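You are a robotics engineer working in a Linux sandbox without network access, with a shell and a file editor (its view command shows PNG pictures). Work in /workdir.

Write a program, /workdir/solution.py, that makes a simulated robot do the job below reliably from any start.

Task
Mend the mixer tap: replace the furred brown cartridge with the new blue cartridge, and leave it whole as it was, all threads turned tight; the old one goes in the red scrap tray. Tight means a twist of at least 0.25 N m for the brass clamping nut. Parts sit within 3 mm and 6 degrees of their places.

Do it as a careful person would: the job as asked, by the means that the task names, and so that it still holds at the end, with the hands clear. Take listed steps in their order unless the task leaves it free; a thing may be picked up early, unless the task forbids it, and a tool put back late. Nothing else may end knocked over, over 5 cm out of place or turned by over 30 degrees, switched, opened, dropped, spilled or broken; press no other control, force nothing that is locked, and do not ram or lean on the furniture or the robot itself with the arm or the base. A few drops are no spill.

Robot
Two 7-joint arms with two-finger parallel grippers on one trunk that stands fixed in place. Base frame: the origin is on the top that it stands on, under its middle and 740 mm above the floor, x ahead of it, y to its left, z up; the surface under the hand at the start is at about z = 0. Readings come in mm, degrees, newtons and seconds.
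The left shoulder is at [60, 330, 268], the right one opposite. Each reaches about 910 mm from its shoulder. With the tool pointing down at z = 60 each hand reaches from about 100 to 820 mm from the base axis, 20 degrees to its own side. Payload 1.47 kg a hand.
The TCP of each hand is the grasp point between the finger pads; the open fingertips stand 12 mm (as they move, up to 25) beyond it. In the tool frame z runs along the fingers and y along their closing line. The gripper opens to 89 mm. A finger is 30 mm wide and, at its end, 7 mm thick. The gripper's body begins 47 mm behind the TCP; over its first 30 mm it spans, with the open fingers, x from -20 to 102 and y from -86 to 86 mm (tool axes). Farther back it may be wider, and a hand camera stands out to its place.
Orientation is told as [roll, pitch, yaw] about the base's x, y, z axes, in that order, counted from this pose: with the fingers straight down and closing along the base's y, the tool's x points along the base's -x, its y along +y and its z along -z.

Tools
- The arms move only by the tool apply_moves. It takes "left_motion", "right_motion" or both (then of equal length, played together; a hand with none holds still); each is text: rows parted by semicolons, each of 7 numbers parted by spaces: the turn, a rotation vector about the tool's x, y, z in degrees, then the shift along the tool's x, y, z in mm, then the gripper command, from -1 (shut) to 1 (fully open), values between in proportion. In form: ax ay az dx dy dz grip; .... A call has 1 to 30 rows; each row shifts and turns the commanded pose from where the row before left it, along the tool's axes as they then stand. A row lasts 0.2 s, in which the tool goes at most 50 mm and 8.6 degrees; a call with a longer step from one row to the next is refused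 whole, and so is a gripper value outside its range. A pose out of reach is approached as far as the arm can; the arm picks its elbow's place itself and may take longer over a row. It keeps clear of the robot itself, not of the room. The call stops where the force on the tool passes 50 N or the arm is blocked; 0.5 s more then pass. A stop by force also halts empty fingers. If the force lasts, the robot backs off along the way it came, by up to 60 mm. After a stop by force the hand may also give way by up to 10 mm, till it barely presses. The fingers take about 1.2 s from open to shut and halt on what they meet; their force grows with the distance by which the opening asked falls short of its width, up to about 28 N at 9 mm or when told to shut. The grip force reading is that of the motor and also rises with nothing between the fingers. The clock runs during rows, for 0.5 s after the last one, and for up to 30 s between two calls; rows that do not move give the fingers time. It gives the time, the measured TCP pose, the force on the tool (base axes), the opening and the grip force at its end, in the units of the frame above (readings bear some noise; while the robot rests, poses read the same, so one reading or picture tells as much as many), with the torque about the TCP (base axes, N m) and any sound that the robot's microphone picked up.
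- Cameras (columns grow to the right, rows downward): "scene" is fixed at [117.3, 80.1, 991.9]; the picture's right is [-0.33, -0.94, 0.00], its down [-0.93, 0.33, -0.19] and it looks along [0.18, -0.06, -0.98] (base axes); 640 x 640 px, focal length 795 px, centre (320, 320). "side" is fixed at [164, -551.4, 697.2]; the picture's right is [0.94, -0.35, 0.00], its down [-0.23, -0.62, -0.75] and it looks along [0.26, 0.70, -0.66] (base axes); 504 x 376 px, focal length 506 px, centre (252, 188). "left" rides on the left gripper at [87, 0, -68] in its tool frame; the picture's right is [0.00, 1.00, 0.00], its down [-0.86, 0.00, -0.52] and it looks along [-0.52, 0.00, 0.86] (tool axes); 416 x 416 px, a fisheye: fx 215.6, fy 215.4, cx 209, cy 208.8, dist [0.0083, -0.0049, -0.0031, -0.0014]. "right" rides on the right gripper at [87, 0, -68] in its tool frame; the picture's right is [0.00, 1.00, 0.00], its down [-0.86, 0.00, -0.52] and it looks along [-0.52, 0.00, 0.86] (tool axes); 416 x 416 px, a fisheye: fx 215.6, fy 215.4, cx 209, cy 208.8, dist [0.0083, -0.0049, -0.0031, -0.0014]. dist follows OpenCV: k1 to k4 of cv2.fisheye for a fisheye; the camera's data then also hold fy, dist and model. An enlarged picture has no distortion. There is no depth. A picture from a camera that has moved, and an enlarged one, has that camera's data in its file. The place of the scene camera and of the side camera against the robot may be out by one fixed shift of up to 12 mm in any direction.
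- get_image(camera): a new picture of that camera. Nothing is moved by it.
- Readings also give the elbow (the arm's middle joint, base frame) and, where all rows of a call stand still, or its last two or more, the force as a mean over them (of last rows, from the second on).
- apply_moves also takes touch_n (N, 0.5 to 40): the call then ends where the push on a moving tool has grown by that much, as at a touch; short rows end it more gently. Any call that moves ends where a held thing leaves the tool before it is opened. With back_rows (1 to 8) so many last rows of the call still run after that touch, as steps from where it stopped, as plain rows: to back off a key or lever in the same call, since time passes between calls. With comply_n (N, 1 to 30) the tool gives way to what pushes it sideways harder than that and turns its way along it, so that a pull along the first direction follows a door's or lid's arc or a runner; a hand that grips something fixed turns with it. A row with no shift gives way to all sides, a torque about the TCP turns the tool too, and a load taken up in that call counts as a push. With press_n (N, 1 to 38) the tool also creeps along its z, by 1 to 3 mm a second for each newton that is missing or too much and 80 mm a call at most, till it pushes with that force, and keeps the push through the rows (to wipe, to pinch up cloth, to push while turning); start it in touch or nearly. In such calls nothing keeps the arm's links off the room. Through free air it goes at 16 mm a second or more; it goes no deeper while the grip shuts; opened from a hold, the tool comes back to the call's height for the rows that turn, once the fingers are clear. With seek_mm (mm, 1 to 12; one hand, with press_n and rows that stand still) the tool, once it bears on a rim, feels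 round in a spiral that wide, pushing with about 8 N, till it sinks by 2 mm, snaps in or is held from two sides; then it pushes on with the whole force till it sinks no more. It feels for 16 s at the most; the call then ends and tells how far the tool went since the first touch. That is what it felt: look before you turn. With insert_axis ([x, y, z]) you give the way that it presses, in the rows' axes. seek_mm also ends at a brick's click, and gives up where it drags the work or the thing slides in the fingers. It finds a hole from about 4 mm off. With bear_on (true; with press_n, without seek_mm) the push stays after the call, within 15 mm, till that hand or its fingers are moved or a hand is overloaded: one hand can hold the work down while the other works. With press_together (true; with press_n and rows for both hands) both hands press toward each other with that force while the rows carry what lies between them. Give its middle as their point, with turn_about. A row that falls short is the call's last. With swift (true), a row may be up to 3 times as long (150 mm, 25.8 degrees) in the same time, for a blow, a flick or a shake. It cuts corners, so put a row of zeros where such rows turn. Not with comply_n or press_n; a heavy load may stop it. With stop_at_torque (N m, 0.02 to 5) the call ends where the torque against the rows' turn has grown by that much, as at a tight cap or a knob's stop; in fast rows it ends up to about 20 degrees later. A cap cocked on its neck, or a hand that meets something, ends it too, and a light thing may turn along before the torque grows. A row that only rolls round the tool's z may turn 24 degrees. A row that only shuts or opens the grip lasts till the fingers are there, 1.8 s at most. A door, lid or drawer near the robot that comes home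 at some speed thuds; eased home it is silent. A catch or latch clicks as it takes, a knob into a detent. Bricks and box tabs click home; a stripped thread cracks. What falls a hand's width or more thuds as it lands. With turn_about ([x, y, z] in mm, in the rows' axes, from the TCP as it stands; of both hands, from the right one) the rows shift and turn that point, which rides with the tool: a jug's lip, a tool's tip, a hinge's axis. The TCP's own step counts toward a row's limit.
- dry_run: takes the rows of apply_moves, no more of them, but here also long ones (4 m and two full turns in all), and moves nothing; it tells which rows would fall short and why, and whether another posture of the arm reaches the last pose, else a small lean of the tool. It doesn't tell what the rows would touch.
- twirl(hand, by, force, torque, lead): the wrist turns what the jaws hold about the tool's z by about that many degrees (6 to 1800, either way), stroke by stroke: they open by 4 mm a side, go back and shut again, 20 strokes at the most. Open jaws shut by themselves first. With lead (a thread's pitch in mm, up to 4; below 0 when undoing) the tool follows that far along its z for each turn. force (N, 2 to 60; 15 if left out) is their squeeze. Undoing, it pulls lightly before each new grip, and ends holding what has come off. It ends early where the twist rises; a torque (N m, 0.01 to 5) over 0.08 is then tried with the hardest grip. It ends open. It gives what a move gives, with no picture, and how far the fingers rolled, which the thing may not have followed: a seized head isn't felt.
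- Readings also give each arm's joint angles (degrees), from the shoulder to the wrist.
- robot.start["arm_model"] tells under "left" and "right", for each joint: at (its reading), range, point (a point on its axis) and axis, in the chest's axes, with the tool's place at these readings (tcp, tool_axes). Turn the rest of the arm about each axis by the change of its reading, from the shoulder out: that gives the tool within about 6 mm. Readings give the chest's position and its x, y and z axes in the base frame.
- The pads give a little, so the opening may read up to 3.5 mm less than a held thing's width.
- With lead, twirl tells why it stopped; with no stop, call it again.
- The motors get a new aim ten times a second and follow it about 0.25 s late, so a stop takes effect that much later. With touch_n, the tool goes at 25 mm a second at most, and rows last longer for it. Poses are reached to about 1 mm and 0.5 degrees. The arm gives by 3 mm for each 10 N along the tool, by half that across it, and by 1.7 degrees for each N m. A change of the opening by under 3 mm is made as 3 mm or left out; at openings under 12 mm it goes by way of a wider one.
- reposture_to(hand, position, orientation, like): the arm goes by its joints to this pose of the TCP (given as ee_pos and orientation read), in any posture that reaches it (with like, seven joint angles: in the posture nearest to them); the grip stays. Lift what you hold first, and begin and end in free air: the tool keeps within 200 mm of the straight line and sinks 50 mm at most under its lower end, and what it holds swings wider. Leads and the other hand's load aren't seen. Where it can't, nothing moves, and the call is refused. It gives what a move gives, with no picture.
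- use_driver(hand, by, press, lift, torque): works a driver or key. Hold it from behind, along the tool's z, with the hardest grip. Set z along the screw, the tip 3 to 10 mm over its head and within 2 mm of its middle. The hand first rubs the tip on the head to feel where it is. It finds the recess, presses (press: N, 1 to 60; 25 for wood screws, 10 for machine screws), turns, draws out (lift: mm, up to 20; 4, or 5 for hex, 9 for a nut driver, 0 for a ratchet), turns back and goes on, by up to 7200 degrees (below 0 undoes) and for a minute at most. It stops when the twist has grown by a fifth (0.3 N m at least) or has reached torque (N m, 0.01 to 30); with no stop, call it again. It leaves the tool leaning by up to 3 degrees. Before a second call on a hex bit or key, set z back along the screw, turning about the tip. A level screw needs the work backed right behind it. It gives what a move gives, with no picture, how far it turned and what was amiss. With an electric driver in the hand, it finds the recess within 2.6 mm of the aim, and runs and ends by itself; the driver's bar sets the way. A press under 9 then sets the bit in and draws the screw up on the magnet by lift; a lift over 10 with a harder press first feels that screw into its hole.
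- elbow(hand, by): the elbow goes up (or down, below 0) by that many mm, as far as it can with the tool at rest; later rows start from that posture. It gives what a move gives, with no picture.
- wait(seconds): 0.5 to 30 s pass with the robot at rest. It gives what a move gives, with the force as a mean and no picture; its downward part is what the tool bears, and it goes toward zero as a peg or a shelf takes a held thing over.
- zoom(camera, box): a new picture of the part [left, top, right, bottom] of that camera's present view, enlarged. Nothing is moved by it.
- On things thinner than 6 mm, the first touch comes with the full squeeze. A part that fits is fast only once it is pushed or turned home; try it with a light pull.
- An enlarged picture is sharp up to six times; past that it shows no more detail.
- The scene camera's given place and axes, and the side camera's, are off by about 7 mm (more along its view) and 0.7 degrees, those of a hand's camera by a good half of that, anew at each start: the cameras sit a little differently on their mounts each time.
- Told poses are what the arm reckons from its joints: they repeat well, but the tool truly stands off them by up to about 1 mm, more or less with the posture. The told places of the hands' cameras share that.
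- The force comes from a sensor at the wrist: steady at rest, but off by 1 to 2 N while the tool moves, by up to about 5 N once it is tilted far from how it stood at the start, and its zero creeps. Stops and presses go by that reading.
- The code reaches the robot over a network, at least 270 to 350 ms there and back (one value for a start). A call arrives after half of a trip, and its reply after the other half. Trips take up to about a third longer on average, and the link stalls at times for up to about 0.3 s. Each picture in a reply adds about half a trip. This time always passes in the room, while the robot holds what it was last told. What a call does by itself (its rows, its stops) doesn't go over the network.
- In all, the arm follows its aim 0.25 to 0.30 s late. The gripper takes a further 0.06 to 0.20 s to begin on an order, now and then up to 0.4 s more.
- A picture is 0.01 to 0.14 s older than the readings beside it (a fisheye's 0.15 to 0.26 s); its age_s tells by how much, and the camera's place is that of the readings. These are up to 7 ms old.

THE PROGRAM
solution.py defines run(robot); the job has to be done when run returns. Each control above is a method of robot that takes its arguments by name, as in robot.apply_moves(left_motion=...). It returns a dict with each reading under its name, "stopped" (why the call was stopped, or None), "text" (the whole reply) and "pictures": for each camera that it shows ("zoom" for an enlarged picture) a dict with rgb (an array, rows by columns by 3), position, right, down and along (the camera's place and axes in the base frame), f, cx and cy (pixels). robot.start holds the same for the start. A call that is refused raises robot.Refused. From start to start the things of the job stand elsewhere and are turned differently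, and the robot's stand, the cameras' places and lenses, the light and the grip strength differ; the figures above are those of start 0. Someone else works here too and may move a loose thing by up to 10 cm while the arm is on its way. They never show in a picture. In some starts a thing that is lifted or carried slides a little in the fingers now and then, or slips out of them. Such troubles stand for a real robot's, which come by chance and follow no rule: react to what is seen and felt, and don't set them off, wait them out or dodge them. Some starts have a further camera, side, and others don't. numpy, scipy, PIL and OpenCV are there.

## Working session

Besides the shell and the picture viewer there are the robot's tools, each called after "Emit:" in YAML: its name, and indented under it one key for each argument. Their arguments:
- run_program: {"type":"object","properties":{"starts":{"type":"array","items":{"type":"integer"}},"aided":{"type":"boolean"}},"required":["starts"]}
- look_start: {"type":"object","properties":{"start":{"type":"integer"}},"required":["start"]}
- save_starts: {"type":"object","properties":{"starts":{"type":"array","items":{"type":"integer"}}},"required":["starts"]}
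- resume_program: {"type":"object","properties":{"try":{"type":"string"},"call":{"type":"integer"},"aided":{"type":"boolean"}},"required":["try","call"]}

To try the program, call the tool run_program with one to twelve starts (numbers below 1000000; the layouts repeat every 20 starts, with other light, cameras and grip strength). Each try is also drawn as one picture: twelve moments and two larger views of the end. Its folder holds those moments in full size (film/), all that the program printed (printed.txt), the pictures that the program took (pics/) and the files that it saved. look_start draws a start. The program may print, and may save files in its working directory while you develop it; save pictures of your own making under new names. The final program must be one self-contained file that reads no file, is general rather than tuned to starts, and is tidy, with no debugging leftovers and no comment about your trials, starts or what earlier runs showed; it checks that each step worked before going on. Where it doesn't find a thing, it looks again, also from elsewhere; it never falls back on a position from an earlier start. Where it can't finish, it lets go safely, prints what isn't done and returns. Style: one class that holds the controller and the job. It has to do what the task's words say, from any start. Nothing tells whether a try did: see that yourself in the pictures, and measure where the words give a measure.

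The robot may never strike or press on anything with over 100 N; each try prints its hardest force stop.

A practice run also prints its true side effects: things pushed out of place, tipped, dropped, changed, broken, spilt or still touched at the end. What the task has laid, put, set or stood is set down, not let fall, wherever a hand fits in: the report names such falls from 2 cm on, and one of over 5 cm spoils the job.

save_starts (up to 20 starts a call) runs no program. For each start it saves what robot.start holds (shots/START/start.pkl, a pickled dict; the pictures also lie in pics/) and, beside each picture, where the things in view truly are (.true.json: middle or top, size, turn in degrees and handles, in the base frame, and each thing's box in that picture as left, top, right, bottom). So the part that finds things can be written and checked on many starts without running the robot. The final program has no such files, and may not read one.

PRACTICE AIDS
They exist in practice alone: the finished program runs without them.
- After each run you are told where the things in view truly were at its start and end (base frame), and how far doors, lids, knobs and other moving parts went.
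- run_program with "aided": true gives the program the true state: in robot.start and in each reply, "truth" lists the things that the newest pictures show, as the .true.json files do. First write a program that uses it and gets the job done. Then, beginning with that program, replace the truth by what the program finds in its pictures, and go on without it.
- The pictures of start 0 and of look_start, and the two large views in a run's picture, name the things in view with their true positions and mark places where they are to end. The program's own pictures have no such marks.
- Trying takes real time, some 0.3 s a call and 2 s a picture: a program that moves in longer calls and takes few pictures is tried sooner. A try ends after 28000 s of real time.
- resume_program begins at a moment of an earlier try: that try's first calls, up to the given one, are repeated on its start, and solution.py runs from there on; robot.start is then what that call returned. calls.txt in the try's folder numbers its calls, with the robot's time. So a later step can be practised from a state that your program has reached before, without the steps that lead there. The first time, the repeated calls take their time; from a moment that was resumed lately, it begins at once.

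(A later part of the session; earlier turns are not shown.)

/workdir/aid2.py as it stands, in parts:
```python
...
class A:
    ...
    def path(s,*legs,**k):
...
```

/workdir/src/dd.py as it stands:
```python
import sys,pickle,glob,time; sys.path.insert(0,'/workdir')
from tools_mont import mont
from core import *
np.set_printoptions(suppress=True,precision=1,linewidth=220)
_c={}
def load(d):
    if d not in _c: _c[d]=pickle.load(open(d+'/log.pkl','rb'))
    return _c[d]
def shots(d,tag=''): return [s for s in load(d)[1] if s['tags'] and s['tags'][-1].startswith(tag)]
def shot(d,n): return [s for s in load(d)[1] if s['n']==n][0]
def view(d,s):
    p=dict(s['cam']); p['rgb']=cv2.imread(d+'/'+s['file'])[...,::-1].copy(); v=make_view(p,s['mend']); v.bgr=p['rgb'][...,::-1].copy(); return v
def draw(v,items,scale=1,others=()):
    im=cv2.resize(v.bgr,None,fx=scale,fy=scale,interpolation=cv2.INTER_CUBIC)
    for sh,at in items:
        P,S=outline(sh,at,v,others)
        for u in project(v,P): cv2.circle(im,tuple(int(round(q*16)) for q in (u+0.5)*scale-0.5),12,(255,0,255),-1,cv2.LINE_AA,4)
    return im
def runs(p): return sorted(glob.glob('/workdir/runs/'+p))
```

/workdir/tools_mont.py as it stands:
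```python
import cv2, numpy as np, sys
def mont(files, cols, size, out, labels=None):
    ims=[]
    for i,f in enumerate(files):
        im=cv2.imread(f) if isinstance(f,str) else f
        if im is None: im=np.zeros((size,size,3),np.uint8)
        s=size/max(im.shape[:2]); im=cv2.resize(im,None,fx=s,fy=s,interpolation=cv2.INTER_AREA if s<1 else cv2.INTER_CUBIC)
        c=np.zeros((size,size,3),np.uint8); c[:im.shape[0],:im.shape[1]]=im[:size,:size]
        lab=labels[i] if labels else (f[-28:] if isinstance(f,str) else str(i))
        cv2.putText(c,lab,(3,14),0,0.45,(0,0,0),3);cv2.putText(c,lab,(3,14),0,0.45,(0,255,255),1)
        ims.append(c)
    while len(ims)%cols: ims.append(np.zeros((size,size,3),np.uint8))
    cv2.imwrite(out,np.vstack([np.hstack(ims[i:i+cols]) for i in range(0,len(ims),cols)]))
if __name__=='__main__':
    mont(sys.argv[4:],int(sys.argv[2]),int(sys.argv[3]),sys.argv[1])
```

Emit:
run_program:
  starts: [20,21,22,23,24,26,28,29,36,37,38,39]
  aided: true

```text
start 20: the program ran to its end; ended at 1335 s after 775 calls; force stops 3, the hardest at 73 N; side effects: mt body was pushed out of place; picture: runs/021_start20/film.png
truly, at the start (base frame, mm): new blue cartridge middle [232.0, -4.0, 49.0], turned 58.0 degrees; yellow limit ring middle [305.0, 135.0, 129.0], turned -90.0 degrees; chrome dome cover middle [305.0, 135.0, 102.0], turned -90.0 degrees; chrome tap lever middle [276.0, 135.0, 152.0], turned -90.0 degrees; black lever cap middle [305.0, 135.0, 169.0], turned -90.0 degrees; red scrap tray top [231.0, -95.0, 14.0], turned 168.0 degrees; tap body middle [281.0, 135.0, 52.0], turned -90.0 degrees; tap service board middle [340.0, 135.0, 5.0], turned -90.0 degrees; tap leaflet middle [605.0, 80.0,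 133.0], turned -87.0 degrees; red scrap tray middle [231.0, -95.0, 25.0], turned 168.0 degrees; orange towel middle [342.0, -319.0, 23.0], its own corners [[318.0, -363.0, 3.0], [451.0, -435.0, 11.0], [455.0, -369.0, 25.0], [205.0, -308.0, 3.0]], 26% lying open; teal work t-shirt middle [361.0, 594.0, 46.0], its own corners (two of the hem, then the upper outer ends) [[404.0, 692.0, 2.0], [385.0, 660.0, 1.0], [321.0, 691.0, 31.0], [335.0, 690.0, 4.0]], the middle of its top edge [339.0, 535.0, 79.0], 12% lying open
truly, at the end (base frame, mm): new blue cartridge middle [426.0, 266.0, 123.0], turned -113.0 degrees; yellow limit ring middle [422.0, 34.0, 16.0], turned -90.0 degrees; brass clamping nut middle [426.0, 263.0, 112.0], turned 86.0 degrees; chrome dome cover middle [386.0, -47.0, 30.0], turned -90.0 degrees; chrome tap lever middle [385.0, 181.0, 26.0], turned -104.0 degrees; black lever cap middle [325.0, 1.0, 17.0], turned -59.0 degrees; furred brown cartridge middle [230.0, -94.0, 53.0], turned -75.0 degrees; red scrap tray top [231.0, -95.0, 14.0], turned 168.0 degrees; tap body middle [400.0, 262.0, 64.0], turned -111.0 degrees; tap service board middle [340.0, 135.0, 5.0], turned -90.0 degrees; tap leaflet middle [605.0, 80.0, 133.0], turned -87.0 degrees; red scrap tray middle [231.0, -95.0, 25.0], turned 168.0 degrees; orange towel middle [342.0, -319.0, 23.0], its own corners [[318.0, -363.0, 3.0], [451.0, -435.0, 11.0], [455.0, -369.0, 25.0], [205.0, -308.0, 3.0]], 26% lying open
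Trying again: the rows must be a list of 1 to 30 entries.
Trying again: the tap was not where it had been.
Trying again: the tap was not where it had been.
Trying again: the tap was not where it had been.
Trying again: the tap was not where it had been.
Trying again: the tap was not where it had been.
Trying again: the tap was not where it had been.
Trying again: the tap was not where it had been.
Stopped: it went wrong too often. Not done: fit the clamping nut; fit the dome cover; fit the limit ring; fit the lever; fit the lever cap; check the tray.

start 21: the program ran to its end; ended at 975 s after 523 calls; force stops 1, the hardest at 50 N; side effects: mt body was pushed out of place; picture: runs/021_start21/film.png
truly, at the start (base frame, mm): new blue cartridge middle [317.0, 5.0, 49.0], turned -132.0 degrees; yellow limit ring middle [305.0, 135.0, 129.0], turned -90.0 degrees; chrome dome cover middle [305.0, 135.0, 102.0], turned -90.0 degrees; chrome tap lever middle [276.0, 135.0, 152.0], turned -90.0 degrees; black lever cap middle [305.0, 135.0, 169.0], turned -90.0 degrees; red scrap tray top [330.0, -127.0, 14.0], turned -90.0 degrees; red scrap tray middle [330.0, -127.0, 25.0], turned -90.0 degrees; tap body middle [281.0, 135.0, 52.0], turned -90.0 degrees; tap service board middle [340.0, 135.0, 5.0], turned -90.0 degrees; tap leaflet middle [615.0, 181.0, 133.0], turned -90.0 degrees; orange towel middle [342.0, -320.0, 23.0], its own corners [[318.0, -364.0, 3.0], [451.0, -435.0, 11.0], [455.0, -369.0, 25.0], [205.0, -308.0, 3.0]], 26% lying open
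truly, at the end (base frame, mm): new blue cartridge middle [287.0, -1.0, 113.0], turned -98.0 degrees; yellow limit ring middle [288.0, -2.0, 129.0], turned -82.0 degrees; chrome dome cover middle [289.0, -1.0, 102.0], turned -94.0 degrees; chrome tap lever middle [260.0, 0.0, 152.0], turned -93.0 degrees; black lever cap middle [289.0, -1.0, 169.0], turned -93.0 degrees; furred brown cartridge middle [332.0, -126.0, 53.0], turned -75.0 degrees; red scrap tray top [330.0, -127.0, 14.0], turned -90.0 degrees; red scrap tray middle [330.0, -127.0, 25.0], turned -90.0 degrees; tap body middle [265.0, 0.0, 52.0], turned -93.0 degrees; orange towel middle [342.0, -320.0, 23.0], its own corners [[318.0, -364.0, 3.0], [451.0, -435.0, 11.0], [455.0, -369.0, 25.0], [205.0, -308.0, 3.0]], 26% lying open; tap service board middle [340.0, 135.0, 5.0], turned -90.0 degrees
Trying again: the rows must be a list of 1 to 30 entries.
Trying again: the tap was not where it had been.
The tap is mended and the old cartridge is in the tray.

start 22: the program ran to its end; ended at 639 s after 363 calls; force stops 0; side effects: mt body was pushed out of place; picture: runs/021_start22/film.png
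truly, at the start (base frame, mm): new blue cartridge middle [308.0, 26.0, 49.0], turned 30.0 degrees; yellow limit ring middle [305.0, 185.0, 129.0], turned -90.0 degrees; chrome dome cover middle [305.0, 185.0, 102.0], turned -90.0 degrees; chrome tap lever middle [276.0, 185.0, 152.0], turned -90.0 degrees; black lever cap middle [305.0, 185.0, 169.0], turned -90.0 degrees; red scrap tray top [181.0, -19.0, 12.0], turned -62.0 degrees; tap leaflet middle [598.0, 186.0, 133.0], turned -90.0 degrees; tap body middle [281.0, 185.0, 52.0], turned -90.0 degrees; tap service board middle [340.0, 185.0, 5.0], turned -90.0 degrees; teal work t-shirt middle [361.0, 644.0, 46.0], its own corners (two of the hem, then the upper outer ends) [[404.0, 742.0, 2.0], [385.0, 710.0, 1.0], [321.0, 740.0, 31.0], [336.0, 740.0, 4.0]], the middle of its top edge [339.0, 585.0, 79.0], 12% lying open; red scrap tray middle [179.0, -19.0, 23.0], turned -62.0 degrees; orange towel middle [342.0, -270.0, 23.0], its own corners [[318.0, -314.0, 3.0], [451.0, -385.0, 11.0], [455.0, -319.0, 25.0], [205.0, -258.0, 3.0]], 26% lying open
truly, at the end (base frame, mm): new blue cartridge middle [273.0, 73.0, 125.0], turned -87.0 degrees; yellow limit ring middle [374.0, 394.0, 16.0], turned -90.0 degrees; brass clamping nut middle [274.0, 69.0, 113.0], turned 164.0 degrees; chrome dome cover middle [373.0, -27.0, 30.0], turned -90.0 degrees; chrome tap lever middle [387.0, 55.0, 26.0], turned -90.0 degrees; black lever cap middle [381.0, 315.0, 17.0], turned -90.0 degrees; furred brown cartridge middle [170.0, -22.0, 53.0], turned -81.0 degrees; red scrap tray top [173.0, -23.0, 14.0], turned -63.0 degrees; tap body middle [250.0, 57.0, 66.0], turned -91.0 degrees; tap service board middle [340.0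, 185.0, 5.0], turned -90.0 degrees; tap leaflet middle [598.0, 186.0, 133.0], turned -90.0 degrees; red scrap tray middle [173.0, -23.0, 25.0], turned -63.0 degrees; orange towel middle [342.0, -270.0, 23.0], its own corners [[318.0, -314.0, 3.0], [451.0, -385.0, 11.0], [455.0, -319.0, 25.0], [205.0, -258.0, 3.0]], 26% lying open
Trying again: the rows must be a list of 1 to 30 entries.
Trying again: the tap was not where it had been.
Trying again: the tap was not where it had been.
Trying again: the tap was not where it had been.
Trying again: the tap was not where it had been.
Trying again: the tap was not where it had been.
Trying again: the tap was not where it had been.
Trying again: the tap was not where it had been.
Stopped: it went wrong too often. Not done: fit the clamping nut; fit the dome cover; fit the limit ring; fit the lever; fit the lever cap; check the tray.

start 23: the program ran to its end; ended at 1759 s after 988 calls; force stops 1, the hardest at 52 N; side effects: mt body was pushed out of place; picture: runs/021_start23/film.png
truly, at the start (base frame, mm): new blue cartridge middle [245.0, -106.0, 49.0], turned 60.0 degrees; yellow limit ring middle [255.0, 85.0, 129.0], turned -90.0 degrees; chrome dome cover middle [255.0, 85.0, 102.0], turned -90.0 degrees; chrome tap lever middle [226.0, 85.0, 152.0], turned -90.0 degrees; black lever cap middle [255.0, 85.0, 169.0], turned -90.0 degrees; red scrap tray top [121.0, -68.0, 11.0], turned 75.0 degrees; tap leaflet middle [549.0, 64.0, 133.0], turned -92.0 degrees; tap body middle [231.0, 85.0, 52.0], turned -90.0 degrees; orange towel middle [292.0, -369.0, 23.0], its own corners [[268.0, -413.0, 3.0], [401.0, -485.0, 11.0], [405.0, -419.0, 25.0], [155.0, -358.0, 3.0]], 26% lying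 open; tap service board middle [290.0, 85.0, 5.0], turned -90.0 degrees; red scrap tray middle [119.0, -68.0, 22.0], turned 75.0 degrees; teal work t-shirt middle [311.0, 544.0, 46.0], its own corners (two of the hem, then the upper outer ends) [[354.0, 642.0, 2.0], [335.0, 610.0, 1.0], [271.0, 641.0, 31.0], [285.0, 640.0, 4.0]], the middle of its top edge [289.0, 485.0, 79.0], 12% lying open
truly, at the end (base frame, mm): new blue cartridge middle [237.0, -96.0, 118.0], turned -84.0 degrees; yellow limit ring middle [373.0, -15.0, 16.0], turned -90.0 degrees; brass clamping nut middle [337.0, 66.0, 25.0], turned 75.0 degrees; chrome dome cover middle [362.0, -101.0, 30.0], turned -90.0 degrees; chrome tap lever middle [367.0, 195.0, 26.0], turned -90.0 degrees; black lever cap middle [307.0, -48.0, 17.0], turned -89.0 degrees; furred brown cartridge middle [104.0, -67.0, 48.0], turned -76.0 degrees; red scrap tray top [116.0, -68.0, 10.0], turned 77.0 degrees; tap service board middle [291.0, 85.0, 5.0], turned -90.0 degrees; tap leaflet middle [549.0, 64.0, 133.0], turned -92.0 degrees; tap body middle [222.0, -98.0, 55.0], turned -83.0 degrees; red scrap tray middle [115.0, -68.0, 21.0], turned 77.0 degrees; orange towel middle [292.0, -369.0, 23.0], its own corners [[268.0, -413.0, 3.0], [401.0, -485.0, 11.0], [405.0, -419.0, 25.0], [155.0, -358.0, 3.0]], 26% lying open
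Trying again: the rows must be a list of 1 to 30 entries.
Trying again: the tap was not where it had been.
Trying again: the clamping nut would not go on.
Trying again: the clamping nut would not go on.
Trying again: the clamping nut would not go on.
Trying again: the clamping nut would not go on.
Trying again: the clamping nut would not go on.
Trying again: the clamping nut would not go on.
Stopped: it went wrong too often. Not done: fit the clamping nut; fit the dome cover; fit the limit ring; fit the lever; fit the lever cap; check the tray.

start 24: the program ran to its end; ended at 860 s after 455 calls; force stops 0; side effects: mt body was pushed out of place; picture: runs/021_start24/film.png
truly, at the start (base frame, mm): new blue cartridge middle [182.0, 6.0, 39.0], turned -13.0 degrees; yellow limit ring middle [305.0, 135.0, 129.0], turned -90.0 degrees; chrome dome cover middle [305.0, 135.0, 102.0], turned -90.0 degrees; chrome tap lever middle [276.0, 135.0, 152.0], turned -90.0 degrees; black lever cap middle [305.0, 135.0, 169.0], turned -90.0 degrees; red scrap tray top [312.0, -99.0, 14.0], turned 180.0 degrees; tap body middle [281.0, 135.0, 52.0], turned -90.0 degrees; red scrap tray middle [312.0, -99.0, 25.0], turned 180.0 degrees; tap service board middle [340.0, 135.0, 5.0], turned -90.0 degrees; tap leaflet middle [609.0, 151.0, 133.0], turned -92.0 degrees; teal work t-shirt middle [361.0, 594.0, 46.0], its own corners (two of the hem, then the upper outer ends) [[404.0, 692.0, 2.0], [385.0, 660.0, 1.0], [321.0, 690.0, 31.0], [336.0, 690.0, 4.0]], the middle of its top edge [339.0, 535.0, 79.0], 12% lying open; orange towel middle [342.0, -320.0, 23.0], its own corners [[318.0, -364.0, 3.0], [451.0, -435.0, 11.0], [455.0, -369.0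, 25.0], [205.0, -308.0, 3.0]], 26% lying open
truly, at the end (base frame, mm): new blue cartridge middle [432.0, 105.0, 127.0], turned -87.0 degrees; yellow limit ring middle [379.0, 346.0, 16.0], turned -90.0 degrees; brass clamping nut middle [433.0, 110.0, 116.0], turned -134.0 degrees; chrome dome cover middle [426.0, 220.0, 30.0], turned -90.0 degrees; chrome tap lever middle [402.0, 11.0, 26.0], turned -90.0 degrees; black lever cap middle [374.0, 268.0, 17.0], turned -90.0 degrees; furred brown cartridge middle [313.0, -96.0, 53.0], turned -74.0 degrees; red scrap tray top [312.0, -99.0, 14.0], turned 180.0 degrees; tap body middle [409.0, 124.0, 69.0], turned -86.0 degrees; tap service board middle [340.0, 135.0, 5.0], turned -90.0 degrees; tap leaflet middle [609.0, 151.0, 133.0], turned -92.0 degrees; red scrap tray middle [312.0, -99.0, 25.0], turned 180.0 degrees; orange towel middle [342.0, -320.0, 23.0], its own corners [[318.0, -364.0, 3.0], [451.0, -435.0, 11.0], [455.0, -369.0, 25.0], [205.0, -308.0, 3.0]], 26% lying open
Trying again: the rows must be a list of 1 to 30 entries.
Trying again: the tap was not where it had been.
Trying again: the tap was not where it had been.
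Trying again: the tap was not where it had been.
Trying again: the tap was not where it had been.
Trying again: the tap was not where it had been.
Trying again: the tap was not where it had been.
Trying again: the tap was not where it had been.
Stopped: it went wrong too often. Not done: fit the clamping nut; fit the dome cover; fit the limit ring; fit the lever; fit the lever cap; check the tray.

start 26: the program ran to its end; ended at 735 s after 403 calls; force stops 0; side effects: none; picture: runs/021_start26/film.png
truly, at the start (base frame, mm): new blue cartridge middle [204.0, 34.0, 49.0], turned -83.0 degrees; yellow limit ring middle [305.0, 135.0, 129.0], turned -90.0 degrees; chrome dome cover middle [305.0, 135.0, 102.0], turned -90.0 degrees; chrome tap lever middle [276.0, 135.0, 152.0], turned -90.0 degrees; black lever cap middle [305.0, 135.0, 169.0], turned -90.0 degrees; red scrap tray top [330.0, -127.0, 14.0], turned -90.0 degrees; tap body middle [281.0, 135.0, 52.0], turned -90.0 degrees; tap service board middle [340.0, 135.0, 5.0], turned -90.0 degrees; red scrap tray middle [330.0, -127.0, 25.0], turned -90.0 degrees; tap leaflet middle [607.0, 130.0, 133.0], turned -93.0 degrees; teal work t-shirt middle [361.0, 594.0, 46.0], its own corners (two of the hem, then the upper outer ends) [[404.0, 692.0, 2.0], [385.0, 660.0, 1.0], [321.0, 691.0, 31.0], [335.0, 690.0, 4.0]], the middle of its top edge [339.0, 535.0, 79.0], 12% lying open; orange towel middle [342.0, -319.0, 23.0], its own corners [[318.0, -363.0, 3.0], [451.0, -435.0, 11.0], [455.0, -369.0, 25.0], [205.0, -308.0, 3.0]], 26% lying open
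truly, at the end (base frame, mm): new blue cartridge middle [303.0, 135.0, 113.0], turned -90.0 degrees; yellow limit ring middle [304.0, 135.0, 129.0], turned -89.0 degrees; chrome dome cover middle [305.0, 135.0, 102.0], turned -89.0 degrees; chrome tap lever middle [276.0, 135.0, 152.0], turned -91.0 degrees; black lever cap middle [305.0, 135.0, 169.0], turned -86.0 degrees; furred brown cartridge middle [331.0, -127.0, 53.0], turned -75.0 degrees; red scrap tray top [330.0, -127.0, 14.0], turned -90.0 degrees; red scrap tray middle [330.0, -127.0, 25.0], turned -90.0 degrees; orange towel middle [342.0, -319.0, 23.0], its own corners [[318.0, -363.0, 3.0], [451.0, -435.0, 11.0], [455.0, -369.0, 25.0], [205.0, -308.0, 3.0]], 26% lying open; tap body middle [281.0, 135.0, 52.0], turned -90.0 degrees; tap service board middle [340.0, 135.0, 5.0], turned -90.0 degrees; tap leaflet middle [607.0, 130.0, 133.0], turned -93.0 degrees
The tap is mended and the old cartridge is in the tray.

start 28: the program ran to its end; ended at 713 s after 404 calls; force stops 0; side effects: none; picture: runs/021_start28/film.png
truly, at the start (base frame, mm): new blue cartridge middle [313.0, 71.0, 49.0], turned 96.0 degrees; yellow limit ring middle [305.0, 185.0, 129.0], turned -90.0 degrees; chrome dome cover middle [305.0, 185.0, 102.0], turned -90.0 degrees; chrome tap lever middle [276.0, 185.0, 152.0], turned -90.0 degrees; black lever cap middle [305.0, 185.0, 169.0], turned -90.0 degrees; red scrap tray top [330.0, -77.0, 14.0], turned -90.0 degrees; red scrap tray middle [330.0, -77.0, 25.0], turned -90.0 degrees; teal work t-shirt middle [361.0, 644.0, 46.0], its own corners (two of the hem, then the upper outer ends) [[404.0, 742.0, 2.0], [385.0, 710.0,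 1.0], [321.0, 741.0, 31.0], [335.0, 740.0, 4.0]], the middle of its top edge [339.0, 585.0, 79.0], 12% lying open; tap leaflet middle [605.0, 175.0, 133.0], turned -90.0 degrees; tap body middle [281.0, 185.0, 52.0], turned -90.0 degrees; tap service board middle [340.0, 185.0, 5.0], turned -90.0 degrees
truly, at the end (base frame, mm): new blue cartridge middle [304.0, 184.0, 113.0], turned -89.0 degrees; yellow limit ring middle [306.0, 185.0, 129.0], turned -89.0 degrees; chrome dome cover middle [305.0, 185.0, 102.0], turned -89.0 degrees; chrome tap lever middle [277.0, 184.0, 152.0], turned -88.0 degrees; black lever cap middle [305.0, 185.0, 169.0], turned -87.0 degrees; furred brown cartridge middle [331.0, -76.0, 53.0], turned -75.0 degrees; red scrap tray top [330.0, -77.0, 14.0], turned -90.0 degrees; red scrap tray middle [330.0, -77.0, 25.0], turned -90.0 degrees; orange towel middle [342.0, -269.0, 23.0], its own corners [[318.0, -313.0, 3.0], [451.0, -385.0, 11.0], [455.0, -319.0, 25.0], [205.0, -258.0, 3.0]], 26% lying open; tap body middle [282.0, 185.0, 52.0], turned -90.0 degrees; tap service board middle [340.0, 185.0, 5.0], turned -90.0 degrees; tap leaflet middle [605.0, 175.0, 133.0], turned -90.0 degrees
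Trying again: the fingers missed the limit ring.
The tap is mended and the old cartridge is in the tray.

start 29: the program ran to its end; ended at 1289 s after 724 calls; force stops 0; side effects: none; picture: runs/021_start29/film.png
truly, at the start (base frame, mm): new blue cartridge middle [202.0, -35.0, 49.0], turned 48.0 degrees; yellow limit ring middle [305.0, 135.0, 129.0], turned -90.0 degrees; chrome dome cover middle [305.0, 135.0, 102.0], turned -90.0 degrees; chrome tap lever middle [276.0, 135.0, 152.0], turned -90.0 degrees; black lever cap middle [305.0, 135.0, 169.0], turned -90.0 degrees; red scrap tray top [330.0, -127.0, 14.0], turned -90.0 degrees; red scrap tray middle [330.0, -127.0, 25.0], turned -90.0 degrees; tap body middle [281.0, 135.0, 52.0], turned -90.0 degrees; orange towel middle [342.0, -319.0, 23.0], its own corners [[318.0, -363.0, 3.0], [451.0, -435.0, 11.0], [455.0, -369.0, 25.0], [205.0, -308.0, 3.0]], 26% lying open; tap leaflet middle [597.0, 104.0, 133.0], turned -91.0 degrees; tap service board middle [340.0, 135.0, 5.0], turned -90.0 degrees
truly, at the end (base frame, mm): new blue cartridge middle [305.0, 134.0, 113.0], turned -91.0 degrees; yellow limit ring middle [306.0, 134.0, 129.0], turned -88.0 degrees; chrome dome cover middle [307.0, 134.0, 102.0], turned -86.0 degrees; chrome tap lever middle [278.0, 133.0, 152.0], turned -87.0 degrees; black lever cap middle [307.0, 134.0, 169.0], turned -75.0 degrees; furred brown cartridge middle [335.0, -127.0, 53.0], turned 134.0 degrees; red scrap tray top [331.0, -128.0, 14.0], turned -90.0 degrees; tap body middle [283.0, 134.0, 52.0], turned -89.0 degrees; tap service board middle [340.0, 134.0, 5.0], turned -90.0 degrees; tap leaflet middle [597.0, 104.0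, 133.0], turned -91.0 degrees; red scrap tray middle [331.0, -128.0, 25.0], turned -90.0 degrees; orange towel middle [342.0, -319.0, 23.0], its own corners [[318.0, -363.0, 3.0], [451.0, -435.0, 11.0], [455.0, -369.0, 25.0], [205.0, -308.0, 3.0]], 26% lying open
Trying again: the lever cap is not home.
Trying again: the lever cap is not home.
Trying again: the lever cap is not home.
Trying again: the lever cap is not home.
Trying again: the lever cap is not home.
Trying again: the lever cap is not home.
Trying again: the lever cap is not home.
Trying again: the lever cap is not home.
Stopped: it went wrong too often. Not done: fit the lever cap; check the tray.

start 36: the program ran to its end; ended at 732 s after 412 calls; force stops 0; side effects: none; picture: runs/021_start36/film.png
truly, at the start (base frame, mm): new blue cartridge middle [279.0, 16.0, 49.0], turned 100.0 degrees; yellow limit ring middle [305.0, 135.0, 129.0], turned -90.0 degrees; chrome dome cover middle [305.0, 135.0, 102.0], turned -90.0 degrees; chrome tap lever middle [276.0, 135.0, 152.0], turned -90.0 degrees; black lever cap middle [305.0, 135.0, 169.0], turned -90.0 degrees; red scrap tray top [330.0, -127.0, 14.0], turned -90.0 degrees; tap body middle [281.0, 135.0, 52.0], turned -90.0 degrees; red scrap tray middle [330.0, -127.0, 25.0], turned -90.0 degrees; tap service board middle [340.0, 135.0, 5.0], turned -90.0 degrees; tap leaflet middle [610.0, 150.0, 133.0], turned -90.0 degrees; orange towel middle [342.0, -320.0, 23.0], its own corners [[318.0, -364.0, 3.0], [451.0, -435.0, 11.0], [455.0, -369.0, 25.0], [205.0, -308.0, 3.0]], 26% lying open
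truly, at the end (base frame, mm): new blue cartridge middle [303.0, 135.0, 113.0], turned -90.0 degrees; yellow limit ring middle [305.0, 134.0, 129.0], turned -90.0 degrees; chrome dome cover middle [305.0, 135.0, 102.0], turned -90.0 degrees; chrome tap lever middle [276.0, 135.0, 152.0], turned -90.0 degrees; black lever cap middle [305.0, 135.0, 169.0], turned -90.0 degrees; furred brown cartridge middle [331.0, -125.0, 53.0], turned -75.0 degrees; red scrap tray top [330.0, -127.0, 14.0], turned -90.0 degrees; red scrap tray middle [330.0, -127.0, 25.0], turned -90.0 degrees; orange towel middle [342.0, -320.0, 23.0], its own corners [[318.0, -364.0, 3.0], [451.0, -435.0, 11.0], [455.0, -369.0, 25.0], [205.0, -308.0, 3.0]], 26% lying open; tap body middle [281.0, 135.0, 52.0], turned -90.0 degrees; tap service board middle [340.0, 135.0, 5.0], turned -90.0 degrees; tap leaflet middle [610.0, 150.0, 133.0], turned -90.0 degrees
Trying again: the clamping nut slipped out of the fingers.
The tap is mended and the old cartridge is in the tray.

start 37: the program ran to its end; ended at 701 s after 402 calls; force stops 0; side effects: none; picture: runs/021_start37/film.png
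truly, at the start (base frame, mm): new blue cartridge middle [269.0, -32.0, 49.0], turned -108.0 degrees; yellow limit ring middle [255.0, 85.0, 129.0], turned -90.0 degrees; chrome dome cover middle [255.0, 85.0, 102.0], turned -90.0 degrees; chrome tap lever middle [226.0, 85.0, 152.0], turned -90.0 degrees; black lever cap middle [255.0, 85.0, 169.0], turned -90.0 degrees; red scrap tray top [128.0, -73.0, 11.0], turned -100.0 degrees; tap leaflet middle [557.0, 58.0, 133.0], turned -89.0 degrees; tap body middle [231.0, 85.0, 52.0], turned -90.0 degrees; tap service board middle [290.0, 85.0, 5.0], turned -90.0 degrees; red scrap tray middle [127.0, -73.0, 22.0], turned -100.0 degrees; orange towel middle [292.0, -369.0, 23.0], its own corners [[268.0, -413.0, 3.0], [401.0, -485.0, 11.0], [405.0, -419.0, 25.0], [155.0, -358.0, 3.0]], 26% lying open; teal work t-shirt middle [311.0, 544.0, 46.0], its own corners (two of the hem, then the upper outer ends) [[354.0, 642.0, 2.0], [335.0, 610.0, 1.0], [271.0, 641.0, 31.0], [285.0, 640.0, 4.0]], the middle of its top edge [289.0, 485.0, 79.0], 12% lying open
truly, at the end (base frame, mm): new blue cartridge middle [253.0, 85.0, 113.0], turned -89.0 degrees; yellow limit ring middle [254.0, 85.0, 129.0], turned -87.0 degrees; chrome dome cover middle [255.0, 85.0, 102.0], turned -88.0 degrees; chrome tap lever middle [226.0, 84.0, 152.0], turned -87.0 degrees; black lever cap middle [255.0, 85.0, 169.0], turned -86.0 degrees; furred brown cartridge middle [119.0, -71.0, 50.0], turned -79.0 degrees; red scrap tray top [127.0, -73.0, 11.0], turned -100.0 degrees; red scrap tray middle [126.0, -73.0, 22.0], turned -100.0 degrees; tap body middle [231.0, 84.0, 52.0], turned -87.0 degrees; tap service board middle [290.0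, 85.0, 5.0], turned -90.0 degrees; orange towel middle [292.0, -369.0, 23.0], its own corners [[268.0, -413.0, 3.0], [401.0, -485.0, 11.0], [405.0, -419.0, 25.0], [155.0, -358.0, 3.0]], 26% lying open
Trying again: the clamping nut slipped out of the fingers.
The tap is mended and the old cartridge is in the tray.

start 38: the program ran to its end; ended at 757 s after 395 calls; force stops 0; side effects: mt body was pushed out of place; picture: runs/021_start38/film.png
truly, at the start (base frame, mm): new blue cartridge middle [241.0, -113.0, 49.0], turned 75.0 degrees; yellow limit ring middle [305.0, 135.0, 129.0], turned -90.0 degrees; chrome dome cover middle [305.0, 135.0, 102.0], turned -90.0 degrees; chrome tap lever middle [276.0, 135.0, 152.0], turned -90.0 degrees; black lever cap middle [305.0, 135.0, 169.0], turned -90.0 degrees; red scrap tray top [330.0, -127.0, 14.0], turned -90.0 degrees; red scrap tray middle [330.0, -127.0, 25.0], turned -90.0 degrees; tap body middle [281.0, 135.0, 52.0], turned -90.0 degrees; tap leaflet middle [605.0, 79.0, 133.0], turned -92.0 degrees; orange towel middle [342.0, -320.0, 23.0], its own corners [[318.0, -364.0, 3.0], [451.0, -435.0, 11.0], [455.0, -369.0, 25.0], [205.0, -308.0, 3.0]], 26% lying open; tap service board middle [340.0, 135.0, 5.0], turned -90.0 degrees
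truly, at the end (base frame, mm): new blue cartridge middle [420.0, 86.0, 124.0], turned -104.0 degrees; yellow limit ring middle [373.0, 266.0, 16.0], turned -90.0 degrees; brass clamping nut middle [421.0, 82.0, 112.0], turned 154.0 degrees; chrome dome cover middle [380.0, 351.0, 30.0], turned -90.0 degrees; chrome tap lever middle [367.0, -1.0, 26.0], turned -92.0 degrees; black lever cap middle [293.0, 2.0, 17.0], turned -90.0 degrees; furred brown cartridge middle [330.0, -127.0, 53.0], turned -75.0 degrees; red scrap tray top [330.0, -127.0, 14.0], turned -90.0 degrees; red scrap tray middle [330.0, -127.0, 25.0], turned -90.0 degrees; tap body middle [395.0, 77.0, 64.0], turned -103.0 degrees; tap service board middle [340.0, 135.0, 5.0], turned -90.0 degrees; orange towel middle [342.0, -320.0, 23.0], its own corners [[318.0, -364.0, 3.0], [451.0, -435.0, 11.0], [455.0, -369.0, 25.0], [205.0, -308.0, 3.0]], 26% lying open; tap leaflet middle [605.0, 79.0, 133.0], turned -92.0 degrees
Trying again: the fingers missed the clamping nut.
Trying again: the rows must be a list of 1 to 30 entries.
Trying again: the tap was not where it had been.
Trying again: the tap was not where it had been.
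Trying again: the tap was not where it had been.
Trying again: the tap was not where it had been.
Trying again: the tap was not where it had been.
Trying again: the tap was not where it had been.
Stopped: it went wrong too often. Not done: fit the clamping nut; fit the dome cover; fit the limit ring; fit the lever; fit the lever cap; check the tray.

start 39: the program ran to its end; ended at 976 s after 566 calls; force stops 0; side effects: none; picture: runs/021_start39/film.png
truly, at the start (base frame, mm): new blue cartridge middle [132.0, 31.0, 16.0], turned 90.0 degrees; yellow limit ring middle [305.0, 135.0, 129.0], turned -90.0 degrees; chrome dome cover middle [305.0, 135.0, 102.0], turned -90.0 degrees; chrome tap lever middle [276.0, 135.0, 152.0], turned -90.0 degrees; black lever cap middle [305.0, 135.0, 169.0], turned -90.0 degrees; red scrap tray top [326.0, -91.0, 14.0], turned -105.0 degrees; red scrap tray middle [326.0, -91.0, 25.0], turned -105.0 degrees; tap body middle [281.0, 135.0, 52.0], turned -90.0 degrees; tap leaflet middle [608.0, 218.0, 133.0], turned -93.0 degrees; tap service board middle [340.0, 135.0, 5.0], turned -90.0 degrees; teal work t-shirt middle [361.0, 594.0, 46.0], its own corners (two of the hem, then the upper outer ends) [[404.0, 692.0, 2.0], [385.0, 660.0, 1.0], [321.0, 690.0, 31.0], [336.0, 690.0, 4.0]], the middle of its top edge [339.0, 535.0, 79.0], 12% lying open; orange towel middle [342.0, -320.0, 23.0], its own corners [[318.0, -364.0, 3.0], [451.0, -435.0, 11.0], [455.0, -369.0, 25.0], [205.0, -308.0, 3.0]], 26% lying open
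truly, at the end (base frame, mm): new blue cartridge middle [303.0, 134.0, 113.0], turned -90.0 degrees; yellow limit ring middle [305.0, 134.0, 129.0], turned -89.0 degrees; chrome dome cover middle [305.0, 134.0, 102.0], turned -89.0 degrees; chrome tap lever middle [276.0, 135.0, 152.0], turned -91.0 degrees; black lever cap middle [305.0, 134.0, 169.0], turned -87.0 degrees; furred brown cartridge middle [327.0, -91.0, 53.0], turned -75.0 degrees; red scrap tray top [326.0, -91.0, 14.0], turned -105.0 degrees; red scrap tray middle [326.0, -91.0, 25.0], turned -105.0 degrees; tap body middle [281.0, 134.0, 52.0], turned -90.0 degrees; orange towel middle [342.0, -320.0, 23.0], its own corners [[318.0, -364.0, 3.0], [451.0, -435.0, 11.0], [455.0, -369.0, 25.0], [205.0, -308.0, 3.0]], 26% lying open; tap service board middle [340.0, 135.0, 5.0], turned -90.0 degrees
Trying again: the new cartridge would not go on.
The tap is mended and the old cartridge is in the tray.
```

```bash
cd /workdir/runs; grep -n -B14 -A12 "rows must" 021_start22/log.txt | cut -c1-200 | head -60; cat > /tmp/c6.py <<'E'
import sys; sys.path.insert(0,'/workdir/src')
from dd import *
calls,sh=load('/workdir/runs/021_start22')
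for n,name,k,r,tags in calls:
    if 228<n<262 and 'left_force' in r: print(n,name,tags[-1:],r['left_ee_pos'],r['left_force'],r['left_ft_torque'])
E
python /tmp/c6.py
```

```text
96- 215      examine nut spot [424.3 170.2] w 0.69 at [423.7 169.9  24.6] tilt 0 | ERR [-1.3  0.9 -0.4] yaw -0 truetilt 0 age 0 (2.6s)
97- 216      choose_grip nut plain True width 42.5 stance [423.7 169.9  40.3   0.    0.  104.9] (0.0s)
98- 219    . {'touch_n': 5} [423.3, 169.9, 40.5] [0.2, -0.1, 104.8] F [-0.4, -0.5, 0.1] Tz 0.01 gap 58.1  
99- 221      enter nut t 372.3
100- 224        measure_grasp nut True w 0.66 rel [ -0.2  -0.3 -31.1] tilt 0.2 yaw 180 at [303.6 186.  204.9] tilt 1 | ERR [-0.4  1.  -0.1] yaw -0 truetilt 0 age 0 (0.4s)
101- 225        measure_tap nut w 0.47 [303.9 186.5  -0.4] yaw -179.9 | true [281.0, 185.0, 52.0] -90.0 (0.3s)
102- 228      . {'touch_n': 4} [304.7, 185.5, 121.1] [0.2, -0.3, -102.8] F [-2.7, 1.4, 2.4] Tz 0.04 gap 42.5 the force on the tool changed by as much 
103- 228      screw_tight nut t 389.7
104- 229      . {'press_n': 4, 'stop_at_torque': 0.35} [304.8, 185.3, 120.1] [0.1, 0.1, 9.9] F [0.5, -0.6, 3.3] Tz -0.01 gap 42.5  
105- 232        twist  0.00 yaw 310.1 (0.0s)
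106- 234      . {'press_n': 4, 'stop_at_torque': 0.35} [303.6, 185.3, 119.7] [-0.2, 0.3, 10.0] F [-2.0, -1.1, 3.3] Tz 0.04 gap 42.5  
107- 237        twist  -0.01 yaw 310.1 (0.0s)
108- 239      . {'press_n': 4, 'stop_at_torque': 0.35} [303.2, 185.3, 118.9] [-0.3, 0.2, 9.7] F [-1.1, -7.7, 1.2] Tz -0.05 gap 42.5  
109- 242        twist  0.00 yaw 310.2 (0.0s)
110: 244      !! screw_tight nut Refused('the rows must be a list of 1 to 30 entries')
111: 244    !! put_on nut Refused('the rows must be a list of 1 to 30 entries')
112- 244    set_down nut t 434.3
113- 245      landing nut [270.3  54.1  41.1   0.2  -0.1 310. ] (0.0s)
114- 248    !! set_down nut LookupError('the arm fell short')
115- 249  . {'touch_n': 3} [275.8, 54.5, 145.0] [-0.8, -0.5, -49.7] F [0.2, -0.1, -20.9] Tz 0.01 gap 42.5 the force on the tool changed by as much 
116- 251    get_ready  t 446.6
117- 253    put_on nut t 456.0
118- 264      examine nut spot [275.4  54.2] w 0.22 at [282.    8.6  33.5] tilt 96 | ERR [ -8.  -44.4 -80.5] yaw 3 truetilt 11 age 0 (2.8s)
119- 264      search nut t 476.5
120- 270        examine nut spot [268.  36.] w 0.00 NONE true [288.0, 54.0, 114.0] 11 (0.9s)
121- 279        examine nut spot [308.  58.] w 0.24 at [297.3  68.2  32.8] tilt 97 | ERR [  9.3  14.2 -81.2] yaw 5 truetilt 11 age 0 (3.0s)
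122- 282        examine nut spot [302.   6.] w 0.00 NONE true [288.0, 54.0, 114.0] 11 (1.0s)
123- 285        examine nut spot [240.   0.] w 0.00 NONE true [288.0, 54.0, 114.0] 11 (1.1s)
229 apply_moves ['screw_tight-nut'] [304.8, 185.3, 120.1] [0.5, -0.6, 3.3] [0.36, 0.1, -0.01]
230 apply_moves ['screw_tight-nut'] [304.8, 185.3, 120.0] [0.0, -0.5, -0.3] [0.08, -0.01, 0.01]
231 apply_moves ['screw_tight-nut'] [304.6, 185.8, 118.8] [-0.4, -0.2, -0.2] [0.03, -0.06, -0.01]
232 apply_moves ['screw_tight-nut'] [303.7, 186.2, 121.0] [0.0, -0.4, -0.2] [0.07, 0.0, 0.0]
233 apply_moves ['screw_tight-nut'] [304.1, 186.4, 121.1] [-1.0, 0.2, 2.5] [0.14, 0.02, -0.01]
234 apply_moves ['screw_tight-nut'] [303.6, 185.3, 119.7] [-2.0, -1.1, 3.3] [-0.1, 0.21, 0.04]
235 apply_moves ['screw_tight-nut'] [303.5, 185.3, 119.5] [-0.3, -0.3, -0.1] [0.05, -0.05, 0.0]
236 apply_moves ['screw_tight-nut'] [303.5, 186.4, 118.1] [0.1, -0.6, -0.3] [0.08, 0.0, 0.01]
237 apply_moves ['screw_tight-nut'] [303.5, 186.4, 120.4] [-0.2, -0.6, -0.2] [0.08, -0.03, -0.01]
238 apply_moves ['screw_tight-nut'] [303.7, 186.6, 120.4] [-0.4, -0.3, -0.2] [0.06, -0.05, -0.02]
239 apply_moves ['screw_tight-nut'] [303.2, 185.3, 118.9] [-1.1, -7.7, 1.2] [0.49, 0.19, -0.05]
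240 apply_moves ['screw_tight-nut'] [303.2, 185.2, 118.7] [-0.4, -0.5, -0.1] [0.08, -0.04, 0.0]
241 apply_moves ['screw_tight-nut'] [304.2, 186.8, 117.8] [-0.4, -0.3, -0.2] [0.04, -0.07, 0.0]
242 apply_moves ['screw_tight-nut'] [304.0, 186.9, 118.6] [-0.3, -0.3, -0.5] [0.05, -0.05, 0.0]
243 apply_moves ['screw_tight-nut'] [303.8, 186.5, 118.8] [-0.1, -0.4, -0.4] [0.06, -0.01, 0.01]
246 apply_moves ['set_down-nut'] [303.8, 186.5, 202.4] [-0.2, -0.5, -23.8] [0.11, -0.19, 0.0]
247 apply_moves ['set_down-nut'] [270.1, 54.4, 202.5] [-0.1, -0.1, -24.0] [0.08, -0.15, 0.0]
248 apply_moves ['set_down-nut'] [276.3, 53.0, 145.8] [4.3, 5.3, -6.2] [-0.06, 0.37, -0.06]
249 apply_moves [] [275.8, 54.5, 145.0] [0.2, -0.1, -20.9] [0.0, -0.08, 0.01]
250 apply_moves [] [276.4, 52.4, 146.5] [0.1, -0.4, 1.8] [0.06, -0.02, -0.01]
251 apply_moves [] [274.3, 55.1, 177.6] [-0.2, -0.3, -0.1] [0.04, -0.03, -0.01]
252 apply_moves ['get_ready'] [273.3, 56.2, 420.2] [0.0, -0.4, 0.1] [0.05, 0.01, -0.01]
253 reposture_to ['get_ready'] [360.6, 260.4, 420.0] [-0.3, -0.4, -0.3] [0.07, -0.05, -0.01]
255 apply_moves ['examine-nut'] [286.2, 83.9, 224.0] [0.0, -0.5, -0.1] [0.09, 0.01, -0.01]
256 apply_moves ['examine-nut'] [275.2, 54.5, 193.7] [0.0, -0.2, -0.1] [0.05, 0.01, -0.01]
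257 apply_moves ['examine-nut'] [274.5, 54.5, 124.7] [0.1, -0.3, 0.0] [0.05, 0.01, -0.01]
261 apply_moves ['examine-nut'] [275.7, 54.2, 176.8] [-0.1, -0.3, -0.4] [0.04, -0.03, -0.01]
```

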